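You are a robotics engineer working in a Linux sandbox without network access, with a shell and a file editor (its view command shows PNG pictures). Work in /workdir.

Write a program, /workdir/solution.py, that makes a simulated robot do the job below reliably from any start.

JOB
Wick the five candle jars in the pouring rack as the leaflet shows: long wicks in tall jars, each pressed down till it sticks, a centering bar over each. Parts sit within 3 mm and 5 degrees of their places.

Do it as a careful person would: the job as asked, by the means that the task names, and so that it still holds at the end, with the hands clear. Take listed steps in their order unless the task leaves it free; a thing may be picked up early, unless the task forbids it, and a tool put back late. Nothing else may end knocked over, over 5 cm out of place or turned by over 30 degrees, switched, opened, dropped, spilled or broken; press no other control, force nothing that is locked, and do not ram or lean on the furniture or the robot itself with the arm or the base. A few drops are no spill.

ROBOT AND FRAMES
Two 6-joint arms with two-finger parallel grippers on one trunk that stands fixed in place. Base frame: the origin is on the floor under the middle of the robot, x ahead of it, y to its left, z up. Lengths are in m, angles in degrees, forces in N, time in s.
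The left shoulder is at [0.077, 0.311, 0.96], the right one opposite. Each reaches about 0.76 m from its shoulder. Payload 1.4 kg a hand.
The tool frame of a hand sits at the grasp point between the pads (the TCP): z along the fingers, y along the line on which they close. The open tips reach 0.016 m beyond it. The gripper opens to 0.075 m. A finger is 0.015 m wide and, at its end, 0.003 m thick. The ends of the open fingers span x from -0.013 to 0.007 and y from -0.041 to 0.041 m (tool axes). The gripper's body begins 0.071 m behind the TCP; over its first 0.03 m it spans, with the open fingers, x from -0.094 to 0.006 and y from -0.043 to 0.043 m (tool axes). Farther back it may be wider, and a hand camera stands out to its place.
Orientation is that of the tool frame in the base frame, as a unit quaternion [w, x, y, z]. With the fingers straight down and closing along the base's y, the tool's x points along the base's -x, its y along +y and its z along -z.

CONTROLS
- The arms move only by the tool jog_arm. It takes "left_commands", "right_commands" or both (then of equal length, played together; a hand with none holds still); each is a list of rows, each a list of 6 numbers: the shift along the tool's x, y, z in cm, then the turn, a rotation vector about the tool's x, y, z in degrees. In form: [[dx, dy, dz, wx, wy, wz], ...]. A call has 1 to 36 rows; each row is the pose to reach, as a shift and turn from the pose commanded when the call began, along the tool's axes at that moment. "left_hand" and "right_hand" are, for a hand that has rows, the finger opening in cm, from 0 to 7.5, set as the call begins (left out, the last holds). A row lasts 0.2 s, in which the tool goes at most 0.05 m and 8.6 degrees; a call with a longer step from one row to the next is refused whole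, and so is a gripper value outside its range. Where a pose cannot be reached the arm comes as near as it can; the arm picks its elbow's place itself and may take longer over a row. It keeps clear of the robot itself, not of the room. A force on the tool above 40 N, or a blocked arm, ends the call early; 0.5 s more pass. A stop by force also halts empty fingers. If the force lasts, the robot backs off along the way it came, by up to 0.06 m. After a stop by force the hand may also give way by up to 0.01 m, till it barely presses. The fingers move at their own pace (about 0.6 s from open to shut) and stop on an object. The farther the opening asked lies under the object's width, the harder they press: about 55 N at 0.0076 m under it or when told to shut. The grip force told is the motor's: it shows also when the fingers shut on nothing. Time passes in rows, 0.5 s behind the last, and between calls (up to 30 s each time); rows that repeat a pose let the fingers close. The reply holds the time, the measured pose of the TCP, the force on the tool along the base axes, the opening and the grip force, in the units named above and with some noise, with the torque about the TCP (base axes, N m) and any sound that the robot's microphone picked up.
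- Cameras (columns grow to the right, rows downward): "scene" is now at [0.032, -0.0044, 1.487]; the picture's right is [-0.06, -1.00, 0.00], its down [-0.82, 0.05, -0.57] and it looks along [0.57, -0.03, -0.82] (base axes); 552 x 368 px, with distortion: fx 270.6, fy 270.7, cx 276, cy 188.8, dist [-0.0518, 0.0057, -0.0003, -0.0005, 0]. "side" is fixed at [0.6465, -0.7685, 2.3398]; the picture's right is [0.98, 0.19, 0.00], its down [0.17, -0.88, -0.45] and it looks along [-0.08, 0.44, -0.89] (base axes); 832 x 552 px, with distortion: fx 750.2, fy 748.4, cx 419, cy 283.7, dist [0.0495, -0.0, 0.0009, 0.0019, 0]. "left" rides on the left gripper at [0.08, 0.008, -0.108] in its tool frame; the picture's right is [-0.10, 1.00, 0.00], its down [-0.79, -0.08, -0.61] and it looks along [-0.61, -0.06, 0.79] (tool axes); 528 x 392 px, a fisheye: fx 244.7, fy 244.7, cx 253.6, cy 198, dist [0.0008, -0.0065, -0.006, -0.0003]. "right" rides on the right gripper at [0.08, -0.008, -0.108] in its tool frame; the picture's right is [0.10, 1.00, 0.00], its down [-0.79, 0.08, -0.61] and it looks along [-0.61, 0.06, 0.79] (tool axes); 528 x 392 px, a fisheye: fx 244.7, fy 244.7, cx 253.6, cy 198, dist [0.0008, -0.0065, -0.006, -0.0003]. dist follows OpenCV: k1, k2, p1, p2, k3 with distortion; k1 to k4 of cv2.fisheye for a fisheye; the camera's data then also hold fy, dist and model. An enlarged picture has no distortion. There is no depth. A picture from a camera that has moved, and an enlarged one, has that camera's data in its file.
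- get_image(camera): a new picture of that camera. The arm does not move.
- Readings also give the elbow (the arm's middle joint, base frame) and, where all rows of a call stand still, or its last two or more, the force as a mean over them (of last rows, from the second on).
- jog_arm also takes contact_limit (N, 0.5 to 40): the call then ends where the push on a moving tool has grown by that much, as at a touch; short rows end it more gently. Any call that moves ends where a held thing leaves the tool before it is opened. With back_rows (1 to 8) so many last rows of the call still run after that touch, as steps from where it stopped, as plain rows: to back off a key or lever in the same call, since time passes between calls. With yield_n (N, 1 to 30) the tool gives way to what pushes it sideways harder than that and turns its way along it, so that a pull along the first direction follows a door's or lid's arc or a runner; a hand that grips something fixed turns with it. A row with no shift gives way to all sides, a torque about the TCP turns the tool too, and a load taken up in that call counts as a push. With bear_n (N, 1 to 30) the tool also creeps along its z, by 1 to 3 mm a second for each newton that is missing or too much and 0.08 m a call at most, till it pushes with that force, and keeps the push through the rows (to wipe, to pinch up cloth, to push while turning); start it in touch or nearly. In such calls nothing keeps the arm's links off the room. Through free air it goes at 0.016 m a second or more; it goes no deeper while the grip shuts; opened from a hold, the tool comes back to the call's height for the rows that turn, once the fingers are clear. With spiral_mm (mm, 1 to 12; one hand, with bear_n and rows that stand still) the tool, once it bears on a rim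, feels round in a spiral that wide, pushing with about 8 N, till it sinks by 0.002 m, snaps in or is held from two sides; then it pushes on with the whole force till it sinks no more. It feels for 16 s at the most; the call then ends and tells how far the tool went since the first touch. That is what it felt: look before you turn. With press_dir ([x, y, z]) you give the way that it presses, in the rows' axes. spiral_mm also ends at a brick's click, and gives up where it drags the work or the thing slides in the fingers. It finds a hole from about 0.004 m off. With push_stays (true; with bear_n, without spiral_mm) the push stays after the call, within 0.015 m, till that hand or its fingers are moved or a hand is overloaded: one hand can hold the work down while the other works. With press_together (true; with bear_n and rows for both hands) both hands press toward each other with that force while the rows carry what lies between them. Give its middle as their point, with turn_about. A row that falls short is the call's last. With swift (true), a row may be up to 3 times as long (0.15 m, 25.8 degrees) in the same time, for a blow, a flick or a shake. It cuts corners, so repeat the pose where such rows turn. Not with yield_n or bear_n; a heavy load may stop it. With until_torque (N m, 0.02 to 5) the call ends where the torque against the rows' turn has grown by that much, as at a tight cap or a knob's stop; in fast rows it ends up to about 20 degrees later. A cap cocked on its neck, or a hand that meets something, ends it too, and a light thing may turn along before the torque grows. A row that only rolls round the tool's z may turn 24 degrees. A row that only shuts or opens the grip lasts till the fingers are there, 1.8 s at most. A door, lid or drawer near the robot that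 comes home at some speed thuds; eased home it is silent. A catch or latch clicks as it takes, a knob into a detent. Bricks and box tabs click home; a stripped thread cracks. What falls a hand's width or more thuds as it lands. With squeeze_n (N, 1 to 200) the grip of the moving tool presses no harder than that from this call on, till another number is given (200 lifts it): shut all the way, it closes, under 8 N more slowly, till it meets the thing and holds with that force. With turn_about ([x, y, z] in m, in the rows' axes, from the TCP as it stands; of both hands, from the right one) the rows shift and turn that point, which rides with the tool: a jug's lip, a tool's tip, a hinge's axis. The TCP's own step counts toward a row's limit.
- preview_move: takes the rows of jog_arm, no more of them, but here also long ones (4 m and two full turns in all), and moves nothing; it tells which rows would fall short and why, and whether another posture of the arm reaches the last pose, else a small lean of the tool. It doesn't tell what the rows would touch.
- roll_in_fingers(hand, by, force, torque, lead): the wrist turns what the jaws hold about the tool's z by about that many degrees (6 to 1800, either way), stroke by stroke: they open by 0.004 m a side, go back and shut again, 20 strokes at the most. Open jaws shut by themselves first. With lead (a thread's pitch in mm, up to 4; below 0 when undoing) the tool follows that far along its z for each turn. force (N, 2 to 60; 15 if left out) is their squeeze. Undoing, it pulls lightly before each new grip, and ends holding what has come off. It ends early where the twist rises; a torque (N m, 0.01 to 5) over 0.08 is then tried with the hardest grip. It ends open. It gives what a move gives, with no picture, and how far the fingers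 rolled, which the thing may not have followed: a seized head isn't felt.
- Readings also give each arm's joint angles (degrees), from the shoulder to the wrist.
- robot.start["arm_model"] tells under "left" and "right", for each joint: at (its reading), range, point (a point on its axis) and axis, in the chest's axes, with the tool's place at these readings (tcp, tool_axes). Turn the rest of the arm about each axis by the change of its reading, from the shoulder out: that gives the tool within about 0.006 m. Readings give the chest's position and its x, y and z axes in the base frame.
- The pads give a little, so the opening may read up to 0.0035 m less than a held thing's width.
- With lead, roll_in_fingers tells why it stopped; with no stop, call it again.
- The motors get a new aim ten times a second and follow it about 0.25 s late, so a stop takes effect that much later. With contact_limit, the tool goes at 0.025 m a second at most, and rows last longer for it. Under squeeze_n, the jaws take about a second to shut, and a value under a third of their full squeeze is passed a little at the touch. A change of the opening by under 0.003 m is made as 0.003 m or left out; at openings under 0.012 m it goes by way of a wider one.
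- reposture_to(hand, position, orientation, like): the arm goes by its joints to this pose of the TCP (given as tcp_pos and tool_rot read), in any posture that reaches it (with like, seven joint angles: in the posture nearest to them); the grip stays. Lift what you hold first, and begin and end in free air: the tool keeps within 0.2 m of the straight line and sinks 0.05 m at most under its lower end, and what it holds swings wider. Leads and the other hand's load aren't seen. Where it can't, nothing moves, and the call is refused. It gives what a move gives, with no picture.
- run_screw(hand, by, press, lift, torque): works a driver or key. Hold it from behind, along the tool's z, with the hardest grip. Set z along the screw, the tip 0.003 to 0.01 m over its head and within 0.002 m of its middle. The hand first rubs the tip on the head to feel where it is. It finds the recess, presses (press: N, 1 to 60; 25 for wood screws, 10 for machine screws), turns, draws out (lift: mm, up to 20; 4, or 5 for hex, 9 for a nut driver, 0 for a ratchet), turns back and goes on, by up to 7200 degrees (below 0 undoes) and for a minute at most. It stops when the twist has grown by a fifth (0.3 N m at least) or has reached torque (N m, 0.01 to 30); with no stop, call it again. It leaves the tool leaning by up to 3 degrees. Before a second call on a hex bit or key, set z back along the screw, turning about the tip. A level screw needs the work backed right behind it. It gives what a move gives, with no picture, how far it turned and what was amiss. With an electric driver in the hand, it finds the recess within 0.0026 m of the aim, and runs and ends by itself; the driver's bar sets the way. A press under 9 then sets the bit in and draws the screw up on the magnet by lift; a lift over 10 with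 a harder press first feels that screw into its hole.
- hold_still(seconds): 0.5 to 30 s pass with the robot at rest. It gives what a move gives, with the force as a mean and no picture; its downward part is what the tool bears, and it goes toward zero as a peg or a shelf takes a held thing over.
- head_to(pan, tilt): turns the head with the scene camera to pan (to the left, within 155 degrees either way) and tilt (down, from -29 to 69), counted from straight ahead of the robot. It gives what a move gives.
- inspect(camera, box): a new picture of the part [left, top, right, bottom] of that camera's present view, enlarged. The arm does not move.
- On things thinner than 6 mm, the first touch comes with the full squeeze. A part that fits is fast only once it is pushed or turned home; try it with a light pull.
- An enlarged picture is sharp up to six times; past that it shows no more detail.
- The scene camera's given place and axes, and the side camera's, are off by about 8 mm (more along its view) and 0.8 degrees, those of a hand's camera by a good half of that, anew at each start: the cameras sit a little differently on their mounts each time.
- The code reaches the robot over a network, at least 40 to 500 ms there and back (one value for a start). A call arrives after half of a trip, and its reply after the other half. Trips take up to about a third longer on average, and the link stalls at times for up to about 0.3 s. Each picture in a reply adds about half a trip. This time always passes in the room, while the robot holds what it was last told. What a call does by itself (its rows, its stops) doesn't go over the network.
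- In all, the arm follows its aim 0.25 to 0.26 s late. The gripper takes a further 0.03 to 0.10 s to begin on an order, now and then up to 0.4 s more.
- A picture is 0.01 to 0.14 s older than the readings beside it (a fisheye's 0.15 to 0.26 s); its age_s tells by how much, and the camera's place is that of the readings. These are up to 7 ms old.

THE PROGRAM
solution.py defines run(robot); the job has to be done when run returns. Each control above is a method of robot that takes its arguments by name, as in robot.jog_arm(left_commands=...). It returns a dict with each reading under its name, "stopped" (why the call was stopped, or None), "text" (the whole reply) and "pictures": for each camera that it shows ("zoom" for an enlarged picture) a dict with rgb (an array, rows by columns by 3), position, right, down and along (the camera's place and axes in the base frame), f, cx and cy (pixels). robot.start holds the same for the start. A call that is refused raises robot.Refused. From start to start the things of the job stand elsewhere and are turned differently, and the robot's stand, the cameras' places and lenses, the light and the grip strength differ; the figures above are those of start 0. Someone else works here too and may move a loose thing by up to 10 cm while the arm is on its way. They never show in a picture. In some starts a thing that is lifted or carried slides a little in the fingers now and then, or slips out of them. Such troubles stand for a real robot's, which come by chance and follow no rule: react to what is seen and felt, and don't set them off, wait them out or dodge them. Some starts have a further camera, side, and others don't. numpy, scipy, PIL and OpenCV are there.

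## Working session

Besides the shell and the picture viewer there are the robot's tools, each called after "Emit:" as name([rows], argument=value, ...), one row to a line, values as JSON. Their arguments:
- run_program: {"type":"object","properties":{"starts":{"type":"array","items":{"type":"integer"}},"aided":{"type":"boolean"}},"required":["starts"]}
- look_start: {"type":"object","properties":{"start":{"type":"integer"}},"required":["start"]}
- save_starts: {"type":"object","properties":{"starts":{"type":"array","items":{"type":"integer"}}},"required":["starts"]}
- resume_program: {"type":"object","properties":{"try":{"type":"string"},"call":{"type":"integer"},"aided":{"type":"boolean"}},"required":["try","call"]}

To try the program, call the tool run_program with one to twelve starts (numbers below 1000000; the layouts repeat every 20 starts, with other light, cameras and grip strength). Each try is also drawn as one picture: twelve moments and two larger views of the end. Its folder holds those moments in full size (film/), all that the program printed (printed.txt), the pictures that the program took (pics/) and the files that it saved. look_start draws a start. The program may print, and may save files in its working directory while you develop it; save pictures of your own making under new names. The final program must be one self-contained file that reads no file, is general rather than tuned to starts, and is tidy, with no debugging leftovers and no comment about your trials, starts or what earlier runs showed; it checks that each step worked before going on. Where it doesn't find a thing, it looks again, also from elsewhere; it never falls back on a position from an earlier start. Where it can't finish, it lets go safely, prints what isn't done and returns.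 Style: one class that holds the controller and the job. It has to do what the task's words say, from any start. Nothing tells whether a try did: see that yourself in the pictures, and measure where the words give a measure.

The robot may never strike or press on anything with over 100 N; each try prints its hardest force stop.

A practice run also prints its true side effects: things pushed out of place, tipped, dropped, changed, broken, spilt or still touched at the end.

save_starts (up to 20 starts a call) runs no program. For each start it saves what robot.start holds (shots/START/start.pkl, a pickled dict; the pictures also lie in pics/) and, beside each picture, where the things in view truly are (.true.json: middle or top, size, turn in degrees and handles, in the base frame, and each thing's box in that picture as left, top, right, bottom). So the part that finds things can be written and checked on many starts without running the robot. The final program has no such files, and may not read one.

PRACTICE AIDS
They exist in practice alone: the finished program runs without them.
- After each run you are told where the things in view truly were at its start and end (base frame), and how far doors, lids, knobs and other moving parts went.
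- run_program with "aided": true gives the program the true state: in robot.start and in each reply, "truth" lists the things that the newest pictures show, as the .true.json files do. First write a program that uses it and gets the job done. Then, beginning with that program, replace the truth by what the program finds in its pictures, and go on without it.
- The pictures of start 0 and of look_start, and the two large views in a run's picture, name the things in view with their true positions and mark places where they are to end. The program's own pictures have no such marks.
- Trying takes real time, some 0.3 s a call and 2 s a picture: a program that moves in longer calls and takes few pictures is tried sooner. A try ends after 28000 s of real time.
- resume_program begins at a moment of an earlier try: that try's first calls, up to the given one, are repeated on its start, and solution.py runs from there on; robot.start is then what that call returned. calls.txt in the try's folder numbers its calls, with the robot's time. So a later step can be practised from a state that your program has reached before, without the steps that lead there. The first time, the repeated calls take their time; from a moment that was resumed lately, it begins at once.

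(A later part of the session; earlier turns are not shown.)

```bash
cd /workdir && cat src/b_vision.py src/c_filter.py
```

```text
# ---------------------------------------------------------------- pictures

def camera_pose(picture):
    axes = np.c_[picture["right"], picture["down"], picture["along"]]
    return frame(picture["position"], Rotation.from_matrix(axes).as_matrix())


def project(picture, camera, points):
    """The pixels at which a camera at this pose sees the points."""
    x, y, z = np.moveaxis((points - camera[:3, 3]) @ camera[:3, :3], -1, 0)
    if picture.get("model") == "fisheye":
        off_axis = np.maximum(np.hypot(x, y), 1e-9)
        angle = np.arctan2(off_axis, z)
        bent = np.minimum(angle, 1.3) ** 2
        scale = angle * np.polyval([*picture["dist"][::-1], 1], bent) / off_axis
    else:
        scale = 1 / np.maximum(z, 1e-3)
    return np.stack([picture["cx"] + picture["f"] * x * scale,
                     picture["cy"] + picture["f"] * y * scale], axis=-1)


def in_picture(picture, pixels, border=3):
    rows, columns = picture["rgb"].shape[:2]
    inside = ((pixels > border) & (pixels < np.array([columns, rows]) - 1 - border)).all(-1)
    if picture.get("model") == "fisheye":
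        inside &= np.linalg.norm(pixels - [picture["cx"], picture["cy"]], axis=-1) < 245 - border
    return inside


def sample(image, pixels):
    pixels = pixels.astype(np.float32)
    return cv2.remap(image, pixels[..., 0], pixels[..., 1], cv2.INTER_LINEAR,
                     borderMode=cv2.BORDER_REPLICATE)


def edge_field(image, floor):
    """Edge strength (0 to 1) times the cosine and sine of twice the edge normal's angle."""
    across = cv2.Sobel(image, cv2.CV_32F, 1, 0, scale=1 / 8)
    down = cv2.Sobel(image, cv2.CV_32F, 0, 1, scale=1 / 8)
    xx, yy, xy = (across ** 2).sum(2), (down ** 2).sum(2), (across * down).sum(2)
    return np.dstack([xx - yy, 2 * xy]) / (xx + yy + floor ** 2)[..., None]


def edge_maps(view, shrink):
    """How well an edge of each of 12 directions fits at each pixel of the shrunk picture."""
    if shrink not in view.maps:
        small = cv2.resize(view.image, None, fx=1 / shrink, fy=1 / shrink,
                           interpolation=cv2.INTER_AREA)
        field = edge_field(small, 0.03)
        strength = np.linalg.norm(field, axis=2)
        angles = np.arange(12) * np.pi / 6
        view.maps[shrink] = np.array([
            np.maximum(2 * (field @ np.float32([np.cos(a), np.sin(a)])) - strength, -0.3 * strength)
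            for a in angles])
    return view.maps[shrink]


def best_shift(view, pixels, normals, reach, shrink):
    """The shift in the picture, up to `reach` pixels, that lays an outline best on edges."""
    maps = edge_maps(view, shrink)
    steps = np.arange(-np.ceil(reach / shrink), np.ceil(reach / shrink) + 1).astype(int)
    column, row = np.round((pixels + 0.5) / shrink - 0.5).astype(int).T
    direction = np.round(np.arctan2(normals[:, 1], normals[:, 0]) * 12 / np.pi).astype(int) % 12
    rows = np.clip(row[:, None] + steps, 0, maps.shape[1] - 1)
    columns = np.clip(column[:, None] + steps, 0, maps.shape[2] - 1)
    score = maps[direction[:, None, None], rows[:, :, None], columns[:, None, :]].mean(0)
    down, across = np.unravel_index(score.argmax(), score.shape)
    return score.max(), np.array([steps[across], steps[down]]) * shrink


def edge_peaks(view, pixels, normals, reach):
    """Edges along each normal: half-pixel offsets, strengths (0 to 1) and exact offsets."""
    offsets = np.arange(-2 * reach - 3, 2 * reach + 4) / 2
    line = pixels[:, None] + offsets[:, None] * normals[:, None]
    along = normals[:, None, ::-1] * [1, -1]
    profile = sum(sample(view.image, line + k * along) for k in (-3, -1.5, 0, 1.5, 3)) / 5
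    slope = np.linalg.norm(profile[:, 3:] - profile[:, :-3], axis=2) / 1.5
    before, here, after = slope[:, :-2], slope[:, 1:-1], slope[:, 2:]
    offsets = offsets[1:-4] + 0.75
    strength = np.where((here >= before) & (here > after), here ** 2 / (here ** 2 + view.grain ** 2), 0)
    exact = offsets + 0.25 * (before - after) / np.minimum(before - 2 * here + after, -1e-9)
    return offsets, strength, np.where(strength > 0, exact, offsets)


def settle(peaks, slopes, noise, prior, pull, starts, widths):
    """Pull trial twists onto the nearest edges, ever more sharply; return the best.

    `slopes` tells how each edge point moves along its normal with a twist. Also returns
    each point's edge offset and its support (0 to 1) at the best twist.
    """
    offsets, strength, exact = peaks
    points, twists = np.arange(len(slopes)), starts
    products = (slopes[:, :, None] * slopes[:, None, :]).reshape(-1, 36)

    def lookup(table):
        index = np.round((twists @ slopes.T - offsets[0]) * 2).astype(int)
        return table[points, np.clip(index, 0, len(offsets) - 1)]

    for width in widths:
        mass, moment = (gaussian_filter1d(table, 2 * width, axis=1, mode="constant") * 5 * width
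                        for table in (strength, strength * exact))
        target, support = moment / np.maximum(mass, 1e-9), np.minimum(mass, 1)
        for _ in range(3):
            weight = lookup(support) / (noise ** 2 + 2 * max(width - widths[-1], 0) ** 2)
            normal = (weight @ products).reshape(-1, 6, 6) + prior
            right = (weight * lookup(target)) @ slopes + prior @ pull
            twists = np.linalg.solve(normal, right[..., None])[..., 0]
    strain = (((twists - pull) @ prior) * (twists - pull)).sum(1)
    best = np.argmax(lookup(support).mean(1) - 0.004 * strain)
    return twists[best], lookup(target)[best], lookup(support)[best]


class Trouble(Exception):
    """A step did not go as planned."""


class CandleWicker:
    """The controller and the job."""

    def __init__(self, robot):
        self.robot = robot
        self.reply = robot.start
        self.random = np.random.default_rng(0)
        self.parts = []
        self.rack = None
        self.board = None
        self.stations = [{} for _ in LEAFLET_ORDER]
        self.arms = {}
        size = len(ARM_SPREAD)
        self.state = np.zeros(2 * size)
        self.covariance = np.diag(np.tile(ARM_SPREAD, 2) ** 2)
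        for number, hand in enumerate(HANDS):
            arm = self.arms[hand] = arm_geometry(robot.start, hand)
            arm.states = np.arange(size) + number * size
            arm.reading = arm.command = self.reading(hand)
            arm.opening = robot.start[f"{hand}_width"]
            arm.holding = None
            arm.lens = robot.start["pictures"][hand]
            arm.mount = inverse(arm.reading) @ camera_pose(arm.lens)
            self.state[arm.states[SAG]] = USUAL_SAG

    # ------------------------------------------------------------ the filter

    def reading(self, hand):
        w, x, y, z = self.reply[f"{hand}_tool_rot"]
        return frame(self.reply[f"{hand}_tcp_pos"], Rotation.from_quat([x, y, z, w]).as_matrix())

    def true_tool(self, hand, reading):
        """Where the tool truly is at a reading, and how that depends on the state."""
        arm = self.arms[hand]
        own = self.state[arm.states]
        joints = backward(arm, reading[None])[0][0]
        nominal, points, axes = forward(arm, joints)
        load = (np.cross(carry(nominal, [0, 0, -0.1]) - points, -UP) * axes).sum(1)[1:5]
        tool, points, axes = forward(arm, joints + own[OFFSET] + np.r_[0, own[SAG] * load, 0])
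        tool = tool @ inverse(nominal) @ reading @ frame(own[TIP])
        foot = frame(arm.points[0])
        tool = nudged(nudged(foot, own[BASE]) @ inverse(foot) @ tool, own[PLAY])
        by_joint = np.vstack([np.cross(axes, tool[:3, 3] - own[BASE][:3] - points).T, axes.T])
        slopes = np.zeros((6, len(self.state)))
        slopes[:, arm.states] = np.hstack([
            by_joint, by_joint[:, 1:5] * load, lever(tool[:3, 3] - arm.points[0]),
            twice(tool[:3, :3])[:, :3], np.zeros((6, 6)), np.eye(6)])
        return tool, slopes

    def chained(self, parent, pose, states):
        """A frame given in its parent's frame: its world pose and dependence on the state."""
        origin, parent_slopes = self.locate(parent)
        world = origin @ pose
        slopes = lever(world[:3, 3] - origin[:3, 3]) @ parent_slopes
        slopes[:, states] += twice(origin[:3, :3])
        return world, slopes

    def locate(self, item):
        """World pose, and its dependence on the state, of a part, a hand or the world (None)."""
        if item is None:
            return np.eye(4), np.zeros((6, len(self.state)))
        if isinstance(item, str):
            return self.true_tool(item, self.arms[item].reading)
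        return self.chained(item.parent, nudged(item.pose, self.state[item.states]), item.states)

    def where(self, item):
        return self.locate(item)[0]

    def camera(self, hand):
        arm = self.arms[hand]
        states = arm.states[MOUNT]
        return self.chained(hand, nudged(arm.mount, self.state[states]), states)

    def relative(self, hand, item):
        """The camera's pose, an item's pose, and how the item moves as that camera sees it."""
        (camera, camera_slopes), (pose, slopes) = self.camera(hand), self.locate(item)
        return camera, pose, slopes - lever(pose[:3, 3] - camera[:3, 3]) @ camera_slopes

    def add_part(self, part, pose, spread):
        """Enter a part at a world pose, or start its estimate afresh there."""
        if part.states is None:
            part.states = np.arange(6) + len(self.state)
            self.state = np.r_[self.state, np.zeros(6)]
            self.covariance = np.pad(self.covariance, (0, 6))
        if not any(part is known for known in self.parts):
            self.parts.append(part)
        part.pose, part.parent = pose, None
        self.state[part.states] = 0
        self.covariance[part.states] = self.covariance[:, part.states] = 0
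        self.loosen(part, spread)

    def drop_part(self, part):
        self.parts = [known for known in self.parts if known is not part]

    def loosen(self, part, spread, axes=np.eye(3)):
        """Allow for a part having moved by `spread` along and about the given world axes."""
        mapping = twice(self.where(part.parent)[:3, :3].T @ axes) * np.array(spread)
        self.covariance[np.ix_(part.states, part.states)] += mapping @ mapping.T

    def attach(self, part, parent):
        """From now on the part moves with `parent`."""
        (pose, slopes), (origin, parent_slopes) = self.locate(part), self.locate(parent)
        mapping = np.eye(len(self.state))
        mapping[part.states] = twice(origin[:3, :3].T) @ (
            slopes - lever(pose[:3, 3] - origin[:3, 3]) @ parent_slopes)
        self.covariance = mapping @ self.covariance @ mapping.T
        part.pose, part.parent = inverse(origin) @ pose, parent
        self.state[part.states] = 0

    def correct(self, measure):
        """An iterated Kalman step; `measure` gives errors of unit spread and their slopes."""
        before = self.state.copy()
        for _ in range(3):
            error, slopes = measure()
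            error = error + slopes @ (self.state - before)
            shared = self.covariance @ slopes.T
            gain = shared @ np.linalg.inv(slopes @ shared + np.eye(len(error)))
            self.state = before + gain @ error
        self.covariance -= gain @ shared.T
        self.covariance = (self.covariance + self.covariance.T) / 2
        for part in self.parts:
            part.pose = nudged(part.pose, self.state[part.states])
            self.state[part.states] = 0

    def constrain(self, part, support, pose, spread):
        """The part lies at `pose` in the frame of `support`, within `spread` per axis."""
        def measure():
            (actual, slopes), (origin, origin_slopes) = self.locate(part), self.locate(support)
            weights = twice(origin[:3, :3].T) / np.array(spread)[:, None]
            slopes = slopes - lever(actual[:3, 3] - origin[:3, 3]) @ origin_slopes
            return weights @ twist_between(actual, origin @ pose), weights @ slopes
        self.correct(measure)

    def note_motion(self, hand, reading):
        """The part of an arm's error that no model explains is forgotten as the arm moves on."""
        arm = self.arms[hand]
        change = twist_between(arm.reading, reading)
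        travel = np.linalg.norm(change[:3]) + 0.2 * np.linalg.norm(change[3:])
        arm.reading = reading
        if travel > 0.3 * MM:
            kept, states = np.exp(-0.02 - travel / 0.2), arm.states[PLAY]
            self.state[states] *= kept
            self.covariance[states] *= kept
            self.covariance[:, states] *= kept
            self.covariance[states, states] += (1 - kept ** 2) * PLAY_SPREAD ** 2

    # ------------------------------------------------------------ seeing

    def new_view(self, hand, picture):
        self.note_motion(hand, camera_pose(picture) @ inverse(self.arms[hand].mount))
        image = cv2.GaussianBlur(np.log(picture["rgb"].astype(np.float32) + 20), (0, 0), 0.8)
        steps = np.linalg.norm(np.diff(image[::3], axis=1), axis=2)
        grain = max(0.008, 2.5 * float(np.percentile(steps, 40)))
        return SimpleNamespace(hand=hand, picture=picture, image=image, grain=grain, maps={})

    def look(self, hand, points=None):
        """A picture from a hand: all of its view, or enlarged to show the given world points."""
        if points is None:
            return self.new_view(hand, self.robot.get_image(camera=hand)["pictures"][hand])
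        lens = self.arms[hand].lens
        size = np.array(lens["rgb"].shape[1::-1])
        pixels = project(lens, self.camera(hand)[0], points)
        low = np.array([lens["cx"], lens["cy"]]) - [205, 185]
        high = np.minimum(low + [410, 370], size - 1)
        pixels = np.clip(pixels, low, high)
        half = np.maximum(np.ptp(pixels, axis=0) / 2 + 8, 40)
        middle = np.clip((pixels.min(0) + pixels.max(0)) / 2, low + 40, high - 40)
        box = np.r_[np.maximum(middle - half, low), np.minimum(middle + half, high)]
        reply = self.robot.inspect(camera=hand, box=[int(side) for side in box])
        return self.new_view(hand, reply["pictures"]["zoom"])

    def screens(self, but=None):
        """A test for which world points are hidden from an eye by the hands or known parts."""
        hands = [(inverse(self.where(hand)), hand_solids(self.arms[hand].opening, camera=False))
                 for hand in HANDS]
        others = [(part, self.where(part)) for part in self.parts if part is not but]

        def hidden(eye, points):
            result = np.zeros(len(points), bool)
            for into, solids in hands:
                local_eye, local = carry(into, eye), carry(into, points)
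                for (_, planes), shift in solids:
                    result |= hidden_by_solid(local_eye - shift, local - shift, planes, 0.8 * MM)
            rays = unit(points - eye)
            for part, pose in others:
                offset = carry(pose, UP * part.height / 2) - eye
                if part.kind in ("rack", "board") or np.linalg.norm(np.cross(rays, offset), axis=1).min() < 0.05:
                    into = inverse(pose)
                    result |= hidden_by_part(part, carry(into, eye), carry(into, points), own=False)
            return result
        return hidden

    def seen_edges(self, view, camera, part, pose, hidden):
        """The part's visible edge points, their pixels and normals, and their share of all."""
        eye = carry(inverse(pose), camera[:3, 3])
        points, facing = outline(part.edges, eye)
        if part.kind != "fingers":
            facing &= ~hidden_by_part(part, eye, points, own=True)
        points, tangents = carry(pose, points[facing]), part.edges[facing, 3:6] @ pose[:3, :3].T
        pixels = project(view.picture, camera, points)
        along = project(view.picture, camera, points + 1e-4 * tangents) - pixels
        shown = in_picture(view.picture, pixels)
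        if hidden is not None and shown.any():
            shown[shown] = ~hidden(camera[:3, 3], points[shown])
        return points[shown], pixels[shown], unit(along[shown, ::-1] * [1, -1]), shown.mean()

    def pixel_slopes(self, view, camera, pose, points):
        """How the points' pixels move with a twist of the part."""
        pixels = project(view.picture, camera, points)
        by_shift = np.stack([project(view.picture, camera, points + 1e-5 * axis) - pixels
                             for axis in np.eye(3)], axis=2) / 1e-5
        return np.concatenate([by_shift, np.cross((points - pose[:3, 3])[:, None], by_shift)], axis=2)

    def refine(self, view, camera, part, pose, expected, spread, reach, hidden):
        """Fit a part's edges from a pose that is within `reach` pixels of the truth."""
        prior = np.linalg.inv(spread)
        for trials, reach in ((40, reach), (12, min(reach, 4)), (1, 2)):
            points, pixels, normals, share = self.seen_edges(view, camera, part, pose, hidden)
            if len(points) < 15:
                return None
            slopes = np.einsum("ni,nij->nj", normals, self.pixel_slopes(view, camera, pose, points))
            scale = np.linalg.norm(slopes[:, :3], axis=1)
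            noise = np.hypot(0.25, 0.08 * MM * scale) * np.sqrt(max(len(points) / 25, 1))
            width = float(np.clip(0.2 * MM * np.median(scale), 0.7, 1.6))
            scatter = np.linalg.inv(prior + 5 * slopes.T @ slopes / len(points) / reach ** 2 * 3)
            starts = self.random.normal(size=(trials, 6)) @ np.linalg.cholesky(scatter).T
            starts[0] = 0
            widths = [w for w in (reach / 3, reach / 5) if w > width] + [width]
            twist, target, support = settle(edge_peaks(view, pixels, normals, int(reach) + 3), slopes,
                                            noise, prior, twist_between(pose, expected), starts, widths)
            pose = nudged(pose, twist)
        weights = np.sqrt(support) / noise
        left, values, right = np.linalg.svd(slopes * weights[:, None], full_matrices=False)
        strain = twist_between(expected, pose)
        return SimpleNamespace(pose=pose, camera=camera, quality=support.mean(), share=share,
                               strain=strain @ prior @ strain, weights=values[:, None] * right,
                               error=left.T @ ((target - slopes @ twist) * weights),
                               points=points, support=support)

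    def match(self, view, camera, part, guesses, spread, hidden):
        """The best fit of a part near any of the guessed poses, or None if it is out of sight."""
        trials = []
        for guess in guesses:
            points, pixels, _, _ = self.seen_edges(view, camera, part, guess, None)
            if len(points) < 15:
                continue
            moves = self.pixel_slopes(view, camera, guess, points[::4])
            mean = moves.mean(0)
            shift_spread = mean @ spread @ mean.T
            by_shift = spread @ mean.T @ np.linalg.inv(shift_spread)
            rest = spread - by_shift @ mean @ spread
            reach = 3 * np.sqrt(np.linalg.eigvalsh(shift_spread)[-1])
            warp = 2.5 * np.sqrt(np.einsum("nij,jk,nik->n", moves, rest, moves).mean())
            if reach < 8 and len(guesses) == 1:
                trials.append((1.0, guess, guess, max(reach, warp, 4)))
                continue
            shrink = int(np.clip(max(reach / 25, np.ptp(pixels, axis=0).max() / 130), 1, 6))
            count = 1 if len(guesses) > 8 else int(np.clip((warp / shrink) ** 2, 1, 60))
            for number in range(count):
                twist = self.random.multivariate_normal(np.zeros(6), rest, check_valid="ignore")
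                pose = nudged(guess, twist) if number else guess
                _, pixels, normals, _ = self.seen_edges(view, camera, part, pose, hidden)
                if len(pixels) >= 15:
                    step = 1 + len(pixels) // 90
                    score, shift = best_shift(view, pixels[::step], normals[::step], reach, shrink)
                    trials.append((score, nudged(pose, by_shift @ shift), guess,
                                   np.clip(warp, 2 + shrink, 4 + 3 * shrink)))
        fits = [self.refine(view, camera, part, pose, guess, spread, min(reach, 20), hidden)
                for _, pose, guess, reach in sorted(trials, key=lambda trial: -trial[0])[:4]]
        return max(filter(None, fits), key=lambda fit: fit.quality - 0.004 * fit.strain, default=None)

    def absorb(self, hand, item, fit):
        """Feed a fit of a part, or of the hand's own fingers, to the filter."""
        seen = inverse(fit.camera) @ fit.pose

        def measure():
            camera, pose, slopes = self.relative(hand, item)
            weights = fit.weights @ twice(fit.camera[:3, :3] @ camera[:3, :3].T)
            return weights @ twist_between(pose, camera @ seen) + fit.error, weights @ slopes
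        self.correct(measure)

    def fit_known(self, view, item, model=None, slack=(0.15 * MM, 0.15 * DEG)):
        """Fit a part (or a model that rides on the item) where the filter expects it."""
        camera, pose, slopes = self.relative(view.hand, item)
        spread = 2 * slopes @ self.covariance @ slopes.T + np.diag(np.repeat(slack, 3) ** 2)
        hidden = None if model else self.screens(but=item)
        return self.match(view, camera, model or item, [pose], spread, hidden)
```

```bash
cd /workdir && cat src/d_track.py src/e_move.py src/f_plan.py src/g_handle.py
```

```text
    def calibrate_camera(self, hand):
        """Find how the camera sits on its hand, from the fingers at two openings."""
        for opening in (0.075, 0.04):
            self.set_opening(hand, opening)
            fingers = SimpleNamespace(kind="fingers",
                                      edges=np.vstack(finger_edges(self.arms[hand].opening)))
            view = self.look(hand, carry(self.where(hand), fingers.edges[fingers.edges[:, 2] > -0.025, :3]))
            fit = self.fit_known(view, hand, fingers)
            if fit is None or fit.quality < 0.5:
                return False
            self.absorb(hand, hand, fit)
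        return True

    def track(self, view, part, play=(2.5 * MM, 3 * DEG)):
        """Update a part from a view, allowing for it having moved a little.

        Returns True if it was found, False if it is missing, None if it is out of sight.
        """
        fit = self.fit_known(view, part)
        if fit is None or fit.share < (0.06 if part.kind == "rack" else 0.25):
            return None
        if fit.quality < SURE_FIT or fit.strain > 15:
            wider = self.fit_known(view, part, slack=play)
            if wider is not None and wider.quality > max(fit.quality + 0.06, FAIR_FIT):
                self.loosen(part, np.repeat(play, 3))
                fit = wider
        if fit.quality < FAIR_FIT:
            return False
        self.loosen(part, np.repeat([0.03 * MM, 0.02 * DEG], 3))
        self.absorb(view.hand, part, fit)
        return True

    def outline_of(self, part):
        return carry(self.where(part), part.skin)

    def observe(self, hand, parts, points=None):
        """Look closely at some parts; tell for each what `track` found."""
        if points is None:
            points = np.vstack([self.outline_of(part) for part in parts])
        view = self.look(hand, points)
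        return [self.track(view, part) for part in parts]

    def rest_on_board(self, part):
        """If a part stands level at the board's height, it stands on the board."""
        pose = self.where(part)
        if tilt_of(pose) < 4 * DEG and abs(pose[2, 3] - BOARD) < 4 * MM:
            self.constrain(part, None, level_frame([*pose[:2, 3], BOARD], yaw_of(pose)),
                           [1, 1, 0.25 * MM, 0.15 * DEG, 0.15 * DEG, 10])

    # ------------------------------------------------------------ moving

    def jog(self, hand, commands, **options):
        """Send an arm through commanded poses. Returns why it stopped early, or None."""
        arm = self.arms[hand]
        for first in range(0, len(commands), 24):
            batch, into = commands[first:first + 24], inverse(arm.command)
            rows = [(twist_between(np.eye(4), into @ pose) / np.repeat([0.01, DEG], 3)).tolist()
                    for pose in batch]
            self.reply = self.robot.jog_arm(**{f"{hand}_commands": rows}, **options)
            for side in HANDS:
                self.note_motion(side, self.reading(side))
                self.arms[side].opening = self.reply[f"{side}_width"]
            arm.command = batch[-1]
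            if self.reply["stopped"]:
                arm.command = arm.reading
                return self.reply["stopped"]
        return None

    def set_opening(self, hand, opening, **options):
        opening = min(opening, 0.075)
        if opening == 0 or abs(opening - self.arms[hand].opening) > 1.5 * MM:
            self.jog(hand, [self.arms[hand].command], **{f"{hand}_hand": 100 * opening}, **options)

    def reading_for(self, hand, tool):
        """What the arm has to read for its tool to be truly at this pose."""
        reading = tool
        for _ in range(3):
            reading = reading @ inverse(self.true_tool(hand, reading)[0]) @ tool
        return reading

    def steer(self, hand, tool, pace=0.012, lead=0.004, **options):
        """Move straight to a nearby tool pose, making up for how the arm trails its command."""
        arm = self.arms[hand]
        lag = twist_between(arm.reading, arm.command)
        command = nudged(self.reading_for(hand, tool), np.r_[capped(lag[:3], lead), capped(lag[3:], DEG)])
        stopped = self.jog(hand, between(arm.command, command, pace, 4 * DEG) + [command], **options)
        self.check_grip(hand)
        return stopped

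    def align(self, hand, tool, within, tries=5):
        """Steer to a tool pose until the hand is within the given distance of it, sideways."""
        for _ in range(tries):
            error = twist_between(self.where(hand), tool)
            if (np.linalg.norm(error[:2]) < within and abs(error[2]) < max(within, 1.2 * MM)
                    and np.linalg.norm(error[3:]) < 0.8 * DEG):
                return True
            self.steer(hand, tool)
        return False

    def check_grip(self, hand):
        arm = self.arms[hand]
        if arm.holding is not None and arm.opening < arm.held_width - 1.2 * MM:
            raise Trouble(f"the {arm.holding.name} slipped out of the {hand} hand")

    def joints_for(self, hand, tools):
        """Joint angles for a stack of true tool poses, and how much room the limits leave."""
        arm = self.arms[hand]
        own = self.state[arm.states]
        joints, bend = backward(arm, shifted(tools, -own[BASE][:3]))
        read = joints - own[OFFSET]
        room = np.minimum(read - arm.limits[:, 0], arm.limits[:, 1] - read).min(1)
        return joints, np.minimum(room, (bend - 18 * DEG) / 2)

    def arm_balls(self, hand, tool):
        """Balls (x, y, z, radius) that cover an arm with its tool at this pose."""
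        points = forward(self.arms[hand], self.joints_for(hand, tool[None])[0][0])[1]
        links = np.vstack([np.linspace(points[k], points[k + 1], 4) for k in (1, 2, 3)])
        return np.vstack([np.c_[links, np.full(len(links), 0.055)],
                          np.c_[carry(tool, HAND_BALLS[:, :3]), HAND_BALLS[:, 3]]])

    def gap_to_other_arm(self, hand, tools, others=None):
        """How far the arm stays from the other one, as it stands or at the given tool poses."""
        other = OTHER[hand]
        theirs = np.vstack([self.arm_balls(other, tool) for tool in others or [self.where(other)]])
        own = np.array([self.arm_balls(hand, tool) for tool in tools])
        return (np.linalg.norm(own[:, :, None, :3] - theirs[:, :3], axis=3)
                - own[:, :, None, 3] - theirs[:, 3]).min(axis=(1, 2))

    def obstacles(self, but=()):
        """Surface points of all known things, save the given and the held ones."""
        return np.vstack([np.zeros((0, 3))] + [
            self.outline_of(part) for part in self.parts
            if part.parent not in HANDS and not any(part is other for other in but)])

    def room_gaps(self, points, farthest):
        """How far points stay above the board or table, and before what stands behind them."""
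        floor, back = BOARD, farthest + 0.035
        if self.board is not None:
            pose = self.where(self.board)
            over = (np.abs(carry(inverse(pose), points)[..., :2]) < np.array(BOARD_HALF) + 2 * MM).all(-1)
            floor, back = np.where(over, BOARD, TABLE), max(back, pose[0, 3] + BOARD_HALF[0] + 0.012)
        return points[..., 2] - floor, back + 0.2 * (points[..., 2] - BOARD) - points[..., 0]

    def path_gaps(self, hand, path, obstacles):
        """How far the hand, and what it holds, stay from everything at each pose of a path."""
        arm = self.arms[hand]
        points, gaps = hand_corners(arm.opening), hand_gaps(path, arm.opening, obstacles, 0.03)
        if arm.holding is not None:
            load = carry(arm.holding.pose, arm.holding.skin)
            points = np.vstack([points, load])
            gaps = np.minimum(gaps, cKDTree(obstacles).query(carry(path, load))[0].min(1) - 3 * MM)
        above, before = self.room_gaps(carry(path, points), path[[0, -1], 0, 3].max())
        return np.minimum(gaps, np.minimum(above, before + 0.015).min(1))

    def within_reach(self, hand, tools):
        """The poses, drawn in towards the shoulder where the arm doesn't get there."""
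        tools = tools.copy()
        for _ in range(20):
            short = self.joints_for(hand, tools)[1] < 0
            inward = unit((self.arms[hand].points[0] - tools[short, :3, 3]) * [1, 1, 0])
            tools[short, :3, 3] += 0.004 * inward
        return tools

    def plan_path(self, hand, goal):
        """The lowest free way to a tool pose: up, across and down."""
        arm, start, obstacles = self.arms[hand], self.where(hand), self.obstacles()
        joints = self.joints_for(hand, np.array([start, goal]))[0]
        count = int(max(np.abs(joints[1] - joints[0]).max() / (2 * DEG),
                        np.linalg.norm(goal[:3, 3] - start[:3, 3]) / 0.008)) + 2
        sweep = shifted(np.array([forward(arm, angles)[0] for angles in np.linspace(*joints, count)]),
                        self.state[arm.states[BASE]][:3])
        sweep[0], sweep[-1] = start, goal
        ends = np.minimum(self.path_gaps(hand, sweep[[0, -1]], obstacles) - 1.5 * MM, 0.016)
        best = (-np.inf, None)
        for height in np.arange(0, 0.22, 0.015) + min(start[2, 3], goal[2, 3]):
            across = sweep.copy()
            across[:, 2, 3] = np.maximum(np.linspace(start[2, 3], goal[2, 3], count), height)
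            across[1:-1] = self.within_reach(hand, across[1:-1])
            for end, near in ((0, 1), (-1, -2)):
                if across[end, 2, 3] > sweep[end, 2, 3] + MM:
                    across[end] = self.within_reach(hand, across[[end]])[0]
            legs = [between(start, across[0], 0.008, 2 * DEG), list(across),
                    between(across[-1], goal, 0.008, 2 * DEG)]
            path = np.array(sum(legs, []))
            away = np.linalg.norm((path[:, None, :3, 3] - sweep[[0, -1], :3, 3])[..., :2], axis=2)
            away += 0.2 * np.linalg.norm(path[:, None, :3, :3] - sweep[[0, -1], :3, :3], axis=(2, 3))
            wanted = np.minimum((ends + 0.4 * away).min(1), 0.016)
            spare = (self.path_gaps(hand, path, obstacles) - wanted).min()
            if spare > best[0] and self.joints_for(hand, across)[1].min() > -3 * DEG:
                best = (spare, legs)
            if best[0] >= 0:
                break
        if best[0] < -0.008:
            raise Trouble(f"there is no free way for the {hand} hand")
        return best[1]

    def travel(self, hand, goal):
        """Go to a tool pose by a free way; the other arm makes room if need be."""
        arm = self.arms[hand]
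        legs = self.plan_path(hand, goal)
        if self.gap_to_other_arm(hand, sum(legs, [])[::3] + [goal]).min() < 0.015:
            self.park(OTHER[hand])
        pace = 0.024 if arm.holding else 0.036
        for leg in legs:
            commands = [arm.command]
            for tool in leg[2:-1:3] + leg[-1:]:
                commands += between(commands[-1], self.reading_for(hand, tool), pace + 0.006, 7.5 * DEG)
            change = twist_between(commands[0], commands[-1])
            if np.linalg.norm(change[:3]) > 4 * MM or np.linalg.norm(change[3:]) > DEG:
                stopped = self.jog(hand, commands[1:] + commands[-1:])
                self.check_grip(hand)
                if stopped:
                    raise Trouble(f"the {hand} arm was stopped: {stopped}")
        arm.command = arm.reading

    def park(self, hand):
        """Draw a hand back to its own side, well above everything."""
        side = 1 if hand == "left" else -1
        goal = tool_frame([0.29, side * 0.44, BOARD + 0.22], side * 20 * DEG, 0)
        if np.linalg.norm(self.where(hand)[:3, 3] - goal[:3, 3]) > 0.02:
            commands = [self.arms[hand].command]
            for tool in sum(self.plan_path(hand, goal), [])[::3] + [goal]:
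                commands += between(commands[-1], self.reading_for(hand, tool), 0.04, 7.5 * DEG)
            self.jog(hand, commands[1:])
            self.arms[hand].command = self.arms[hand].reading

    def vantages(self, hand, target, distances, leans, height=0.0):
        """Free tool poses from which the camera sees a point clear of the fingers."""
        arm = self.arms[hand]
        sight = np.array([-np.sin(14 * DEG), 0, np.cos(14 * DEG)])
        tools = np.array([tool_frame(target, heading, lean * DEG) @ frame(-arm.mount[:3, 3] - distance * sight)
                          for heading in np.arange(24) * 15 * DEG for lean in leans for distance in distances])
        tools = tools[(self.joints_for(hand, tools)[1] > 6 * DEG) & (tools[:, 2, 3] > BOARD + height)]
        above, before = self.room_gaps(carry(tools, hand_corners(0.075)), target[0])
        free = np.minimum(np.minimum(above, before + 0.015).min(1),
                          hand_gaps(tools, 0.075, self.obstacles(), 0.03))
        return tools[free > 0.022]

    # ------------------------------------------------------------ planning

    def rate_holds(self, hand, part, pose, tools, opening, rise, obstacles):
        """For each grip: the cost of holding the part with it at `pose`, and the tool's pose."""
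        options = (pose @ symmetries(part))[None] @ tools[:, None]
        flat = options.reshape(-1, 4, 4)
        cost = np.full(len(flat), np.inf)
        index = np.nonzero(flat[:, 2, 2] < -np.cos(75 * DEG))[0]
        room = np.minimum(self.joints_for(hand, flat[index])[1],
                          self.joints_for(hand, shifted(flat[index], UP * rise))[1])
        index, room = index[room > 2 * DEG], room[room > 2 * DEG]
        corners = hand_corners(opening)
        above, before = self.room_gaps(carry(flat[index], corners), pose[0, 3])
        tips = corners[:, 2] > 0
        gap = np.minimum(above[:, ~tips].min(1), before.min(1) + 0.005)
        fine = (above[:, tips].min(1) > 1.2 * MM) & (gap > 3 * MM)
        index, room = index[fine], room[fine]
        gap = np.minimum(gap[fine], hand_gaps(flat[index], opening, obstacles, 0.016))
        lean = np.arccos(-flat[index, 2, 2].clip(-1, 1))
        cost[index] = np.where(gap > 2.5 * MM, 0, np.inf) + (
            2 * np.maximum(1 - room / (12 * DEG), 0) ** 2 + 5 * np.maximum(1 - gap / 0.016, 0) ** 3
            + (lean / (50 * DEG)) ** 2)
        cost = cost.reshape(options.shape[:2])
        best = cost.argmin(1)
        return cost.min(1), options[np.arange(len(best)), best]

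    def holds(self, part, pose, rise):
        """For each hand and kind of grip, the costs and tool poses of `rate_holds`."""
        obstacles = self.obstacles(but=[part])
        return {(hand, number): self.rate_holds(hand, part, pose, way.tools, way.width + OPEN_BY,
                                                rise, obstacles)
                for hand in HANDS for number, way in enumerate(part.grips)}

    @staticmethod
    def best_move(part, first, second):
        """The cheapest way to take a part with one of the first holds to one of the second."""
        (hand, number), total = min(((key, first[key][0] + second[key][0] + part.grips[key[1]].cost)
                                     for key in first), key=lambda option: option[1].min())
        best = total.argmin()
        return SimpleNamespace(cost=total[best], hand=hand, width=part.grips[number].width,
                               tool=first[hand, number][1][best])

    def free_spots(self, part, count):
        """Places on the board with room to put a part down, the handiest first."""
        grid = np.array(list(itertools.product(np.linspace(-1, 1, 12), np.linspace(-1, 1, 30), [0])))
        spots = carry(self.where(self.board), grid * (np.r_[BOARD_HALF, 0] - 0.04))
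        others = self.obstacles(but=[part, self.board])
        room = cKDTree(others[:, :2]).query(spots[:, :2])[0] - np.abs(part.skin[:, :2]).max()
        reach = np.max([np.linalg.norm((spots - arm.points[0])[:, :2], axis=1)
                        for arm in self.arms.values()], axis=0)
        score = np.minimum(room, 0.045) - 0.25 * np.maximum(reach - 0.45, 0)
        chosen = []
        for spot in spots[np.argsort(-score)][room[np.argsort(-score)] > 0.012]:
            if len(chosen) < count and all(np.linalg.norm(spot - other) > 0.045 for other in chosen):
                chosen.append(spot)
        return chosen

    def laid_down(self, part, attitude, count):
        """Poses in which a part could be put down on the board, turned as `attitude`."""
        lowest = (part.skin @ attitude.T)[:, 2].min()
        middle = attitude @ (UP * part.height / 2) * [1, 1, 0]
        round_one = part.kind != "bar" and attitude[2, 2] > 0.999
        yaws = [0] if round_one else np.arange(0, 180 if attitude[2, 2] > 0.999 else 360, 22.5) * DEG
        return [level_frame(spot - UP * lowest, yaw) @ frame(-middle, attitude)
                for spot in self.free_spots(part, count) for yaw in yaws]

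    def plan_move(self, part, goal, rise):
        """The next move that takes a part towards a goal: straight there, or to the board first."""
        here = self.holds(part, self.where(part), PICK_RISE)
        there = self.holds(part, goal, rise)
        best = self.best_move(part, here, there)
        best.stop = None
        if best.cost > STOP_COST + 1:
            for stop in self.laid_down(part, np.eye(3), 5):
                halfway = self.holds(part, stop, PICK_RISE)
                move = self.best_move(part, here, halfway)
                move.cost += STOP_COST + self.best_move(part, halfway, there).cost
                move.stop = stop
                best = min(best, move, key=lambda option: option.cost)
        return best

    def seat(self, kind, station):
        """Where a part of this kind belongs, in the frame of the rack."""
        height = {"jar": 0, "wick": JAR_FLOOR, "bar": JAR_HEIGHT[LEAFLET_ORDER[station]] - BAR_UNDERSIDE}
        return level_frame(ring_seat(station) + UP * (RACK_PLATE + height[kind]), np.pi / 2)

    @staticmethod
    def way_in(kind, station):
        """How far a part goes down from where it first meets its seat."""
        size = LEAFLET_ORDER[station]
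        return {"jar": RING_OUTER_TOP - RACK_PLATE, "wick": JAR_HEIGHT[size] - JAR_FLOOR,
                "bar": WICK_HEIGHT[size] + JAR_FLOOR - JAR_HEIGHT[size]}[kind]

    # ------------------------------------------------------------ handling

    def study_rack(self, hand, count):
        """Look at the rack from widely differing postures, to learn the arm's errors."""
        arm, visited = self.arms[hand], []
        for number in range(count):
            rack = self.where(self.rack)
            seats = sorted((carry(rack, ring_seat(k)) for k in range(5)),
                           key=lambda seat: np.linalg.norm(seat - arm.points[0]))
            target = seats[1 + number % 2]
            tools = self.vantages(hand, target, (0.3, 0.36), (-10, 5, 20, 35), height=0.17)
            joints = self.joints_for(hand, tools)[0] * [2, 1, 1, 1.5, 2, 0.6]
            if visited:
                best = np.min([np.linalg.norm(joints - old, axis=1) for old in visited], axis=0).argmax()
            else:
                best = np.argmin(np.abs(joints[:, 4:]).sum(1) + tools[:, 2, 2])
            visited.append(joints[best])
            self.travel(hand, tools[best])
            if number == 0:
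                self.calibrate_camera(hand)
                self.set_opening(hand, 0.075)
            self.observe(hand, [self.rack])

    def pick(self, move, part):
        hand, arm = move.hand, self.arms[move.hand]
        hold = inverse(self.where(part)) @ move.tool
        up = unit(UP - move.tool[:3, 1] * move.tool[2, 1])
        self.set_opening(hand, move.width + OPEN_BY)
        self.travel(hand, shifted(move.tool, up * PICK_RISE))
        for rise in (0.7 * PICK_RISE, 0):
            if not self.observe(hand, [part])[0]:
                raise Trouble(f"the {part.name} is not where it was")
            self.align(hand, shifted(self.where(part) @ hold, up * rise), 1.2 * MM)
        self.observe(hand, [part])
        self.align(hand, self.where(part) @ hold, 0.8 * MM)
        self.set_opening(hand, 0, squeeze_n=40)
        if not -3.6 * MM < arm.opening - move.width < 2 * MM or arm.opening < 0.5 * MM:
            raise Trouble(f"the fingers missed the {part.name}")
        self.attach(part, hand)
        arm.holding, arm.held_width = part, arm.opening
        self.loosen(part, np.repeat([0.7 * MM, 1.5 * DEG], 3))
        self.steer(hand, shifted(self.where(hand), up * 0.025))
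        if not self.observe(hand, [part])[0]:
            raise Trouble(f"the {part.name} is not seen in the {hand} hand")

    def release(self, hand, rise):
        arm = self.arms[hand]
        part, tool = arm.holding, self.where(hand)
        self.attach(part, None)
        self.loosen(part, np.repeat([0.7 * MM, 1.0 * DEG], 3))
        arm.holding = None
        self.set_opening(hand, arm.held_width + OPEN_BY + MM)
        self.steer(hand, shifted(tool, rise * unit(UP - tool[:3, 1] * tool[2, 1])), lead=0.002)

    def tool_for(self, hand, part, pose, rise):
        """The best pose in which the hand can bring what it holds to `pose`."""
        cost, tools = self.rate_holds(hand, part, pose, inverse(part.pose)[None],
                                      self.arms[hand].held_width + OPEN_BY, rise, self.obstacles())
        return tools[0] if np.isfinite(cost[0]) else None

    def put_down(self, hand, part, pose):
        tool = self.tool_for(hand, part, pose, 0.02)
        if tool is None:
            raise Trouble(f"the {part.name} can't be put down as it is held")
        pose = tool @ part.pose
        self.travel(hand, shifted(tool, UP * 0.02))
        self.observe(hand, [part])
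        for rise in (0.005, 0):
            self.steer(hand, shifted(pose @ inverse(part.pose), UP * rise))
        self.release(hand, PICK_RISE)
        self.observe(hand, [part])
        self.rest_on_board(part)

    def post_watch(self, hand, points, busy):
        """Place a hand so that its camera sees from the side where the other hand works."""
        target, worker = points.mean(0), OTHER[hand]
        tools = self.vantages(hand, target, (0.27, 0.33, 0.4), (20, 35, 50, 60))
        if len(tools):
            tools = tools[self.gap_to_other_arm(hand, tools, busy) > 0.035]
        if not len(tools):
            return False
        hidden, eyes = self.screens(), carry(tools, self.arms[hand].mount[None, :3, 3])[:, 0]
        sight = unit(target - self.camera(worker)[0][:3, 3])
        across = np.abs(unit(target - eyes) @ unit(np.cross(UP, sight)))
        score = (across - 1.5 * np.linalg.norm(target - eyes, axis=1)
                 - 2 * np.array([hidden(eye, points).mean() for eye in eyes]))
        for tool in tools[np.argsort(-score)[:5]]:
            if self.gap_to_other_arm(hand, sum(self.plan_path(hand, tool), [])[::3]).min() > 0.02:
                self.travel(hand, tool)
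                return True
        return False

    def place_of(self, kind, station, rise=0.0):
        """The world pose of a part that is `rise` above its seat, going by what carries it."""
        pose = self.where(self.rack) @ self.seat(kind, station)
        placed = self.stations[station]
        if kind == "wick":
            pose[:2, 3] = self.where(placed["jar"])[:2, 3]
        pose = shifted(pose, UP * rise)
        if kind == "bar":
            wick = self.where(placed["wick"])
            along = min(pose[2, 3] + BAR_UNDERSIDE - wick[2, 3], placed["wick"].height)
            pose[:2, 3] = carry(wick, UP * along)[:2]
        return pose

    def insert(self, hand, part, station):
        kind, placed, arm = part.kind, self.stations[station], self.arms[hand]
        depth = self.way_in(kind, station)
        tool = self.tool_for(hand, part, self.place_of(kind, station), depth + 0.01)
        if tool is None:
            raise Trouble(f"the {part.name} can't be put in as it is held")
        spin = inverse(self.place_of(kind, station)) @ tool @ part.pose

        def aim(rise):
            return self.place_of(kind, station, rise) @ spin @ inverse(part.pose)

        def survey(hands):
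            for eye in hands:
                points = np.vstack([self.outline_of(each) for each in [part, *placed.values()]]
                                   + [carry(self.place_of("jar", station), RING_ZONE)])
                self.observe(eye, [self.rack, *placed.values(), part], points)

        self.travel(hand, aim(depth + 0.015))
        survey([hand])
        mouth = self.place_of(kind, station, depth)[:3, 3]
        points = np.vstack([circle_edge(JAR_RADIUS + 0.002 if kind == "jar" else 0.004, z, 8, middle=mouth)[:, :3]
                            for z in (0.002, 0.008, 0.014)])
        hands = [hand] + [OTHER[hand]] * self.post_watch(OTHER[hand], points, [aim(0), aim(depth)])
        self.align(hand, aim(depth + 0.006), MM)
        survey(hands)
        self.align(hand, aim(depth + 0.0025), 0.4 * MM)
        survey(hands)
        self.align(hand, aim(depth + 0.0025), 0.3 * MM, tries=8)
        rises = [depth - 0.001, depth - 0.004, depth / 2, 0.005, 0.0]
        for rise in rises:
            self.steer(hand, aim(rise), pace=0.004, lead=0.003)
            survey(hands)
            if kind == "wick" and rise == 0.005:
                self.align(hand, aim(rise), 0.4 * MM)
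        if kind == "wick":
            self.jog(hand, [arm.command] * 10, bear_n=12, press_dir=(-self.where(hand)[2, :3]).tolist())
            arm.command = arm.reading
            survey(hands)
            self.steer(hand, aim(0.005), pace=0.003)
            survey(hands)
            self.steer(hand, aim(0.0), pace=0.003)
            self.steer(hand, aim(0.0), pace=0.003)
        else:
            self.steer(hand, aim(-0.001), pace=0.004, lead=0.003)
        self.release(hand, PICK_RISE)
        survey(hands)
        placed[kind] = part
```

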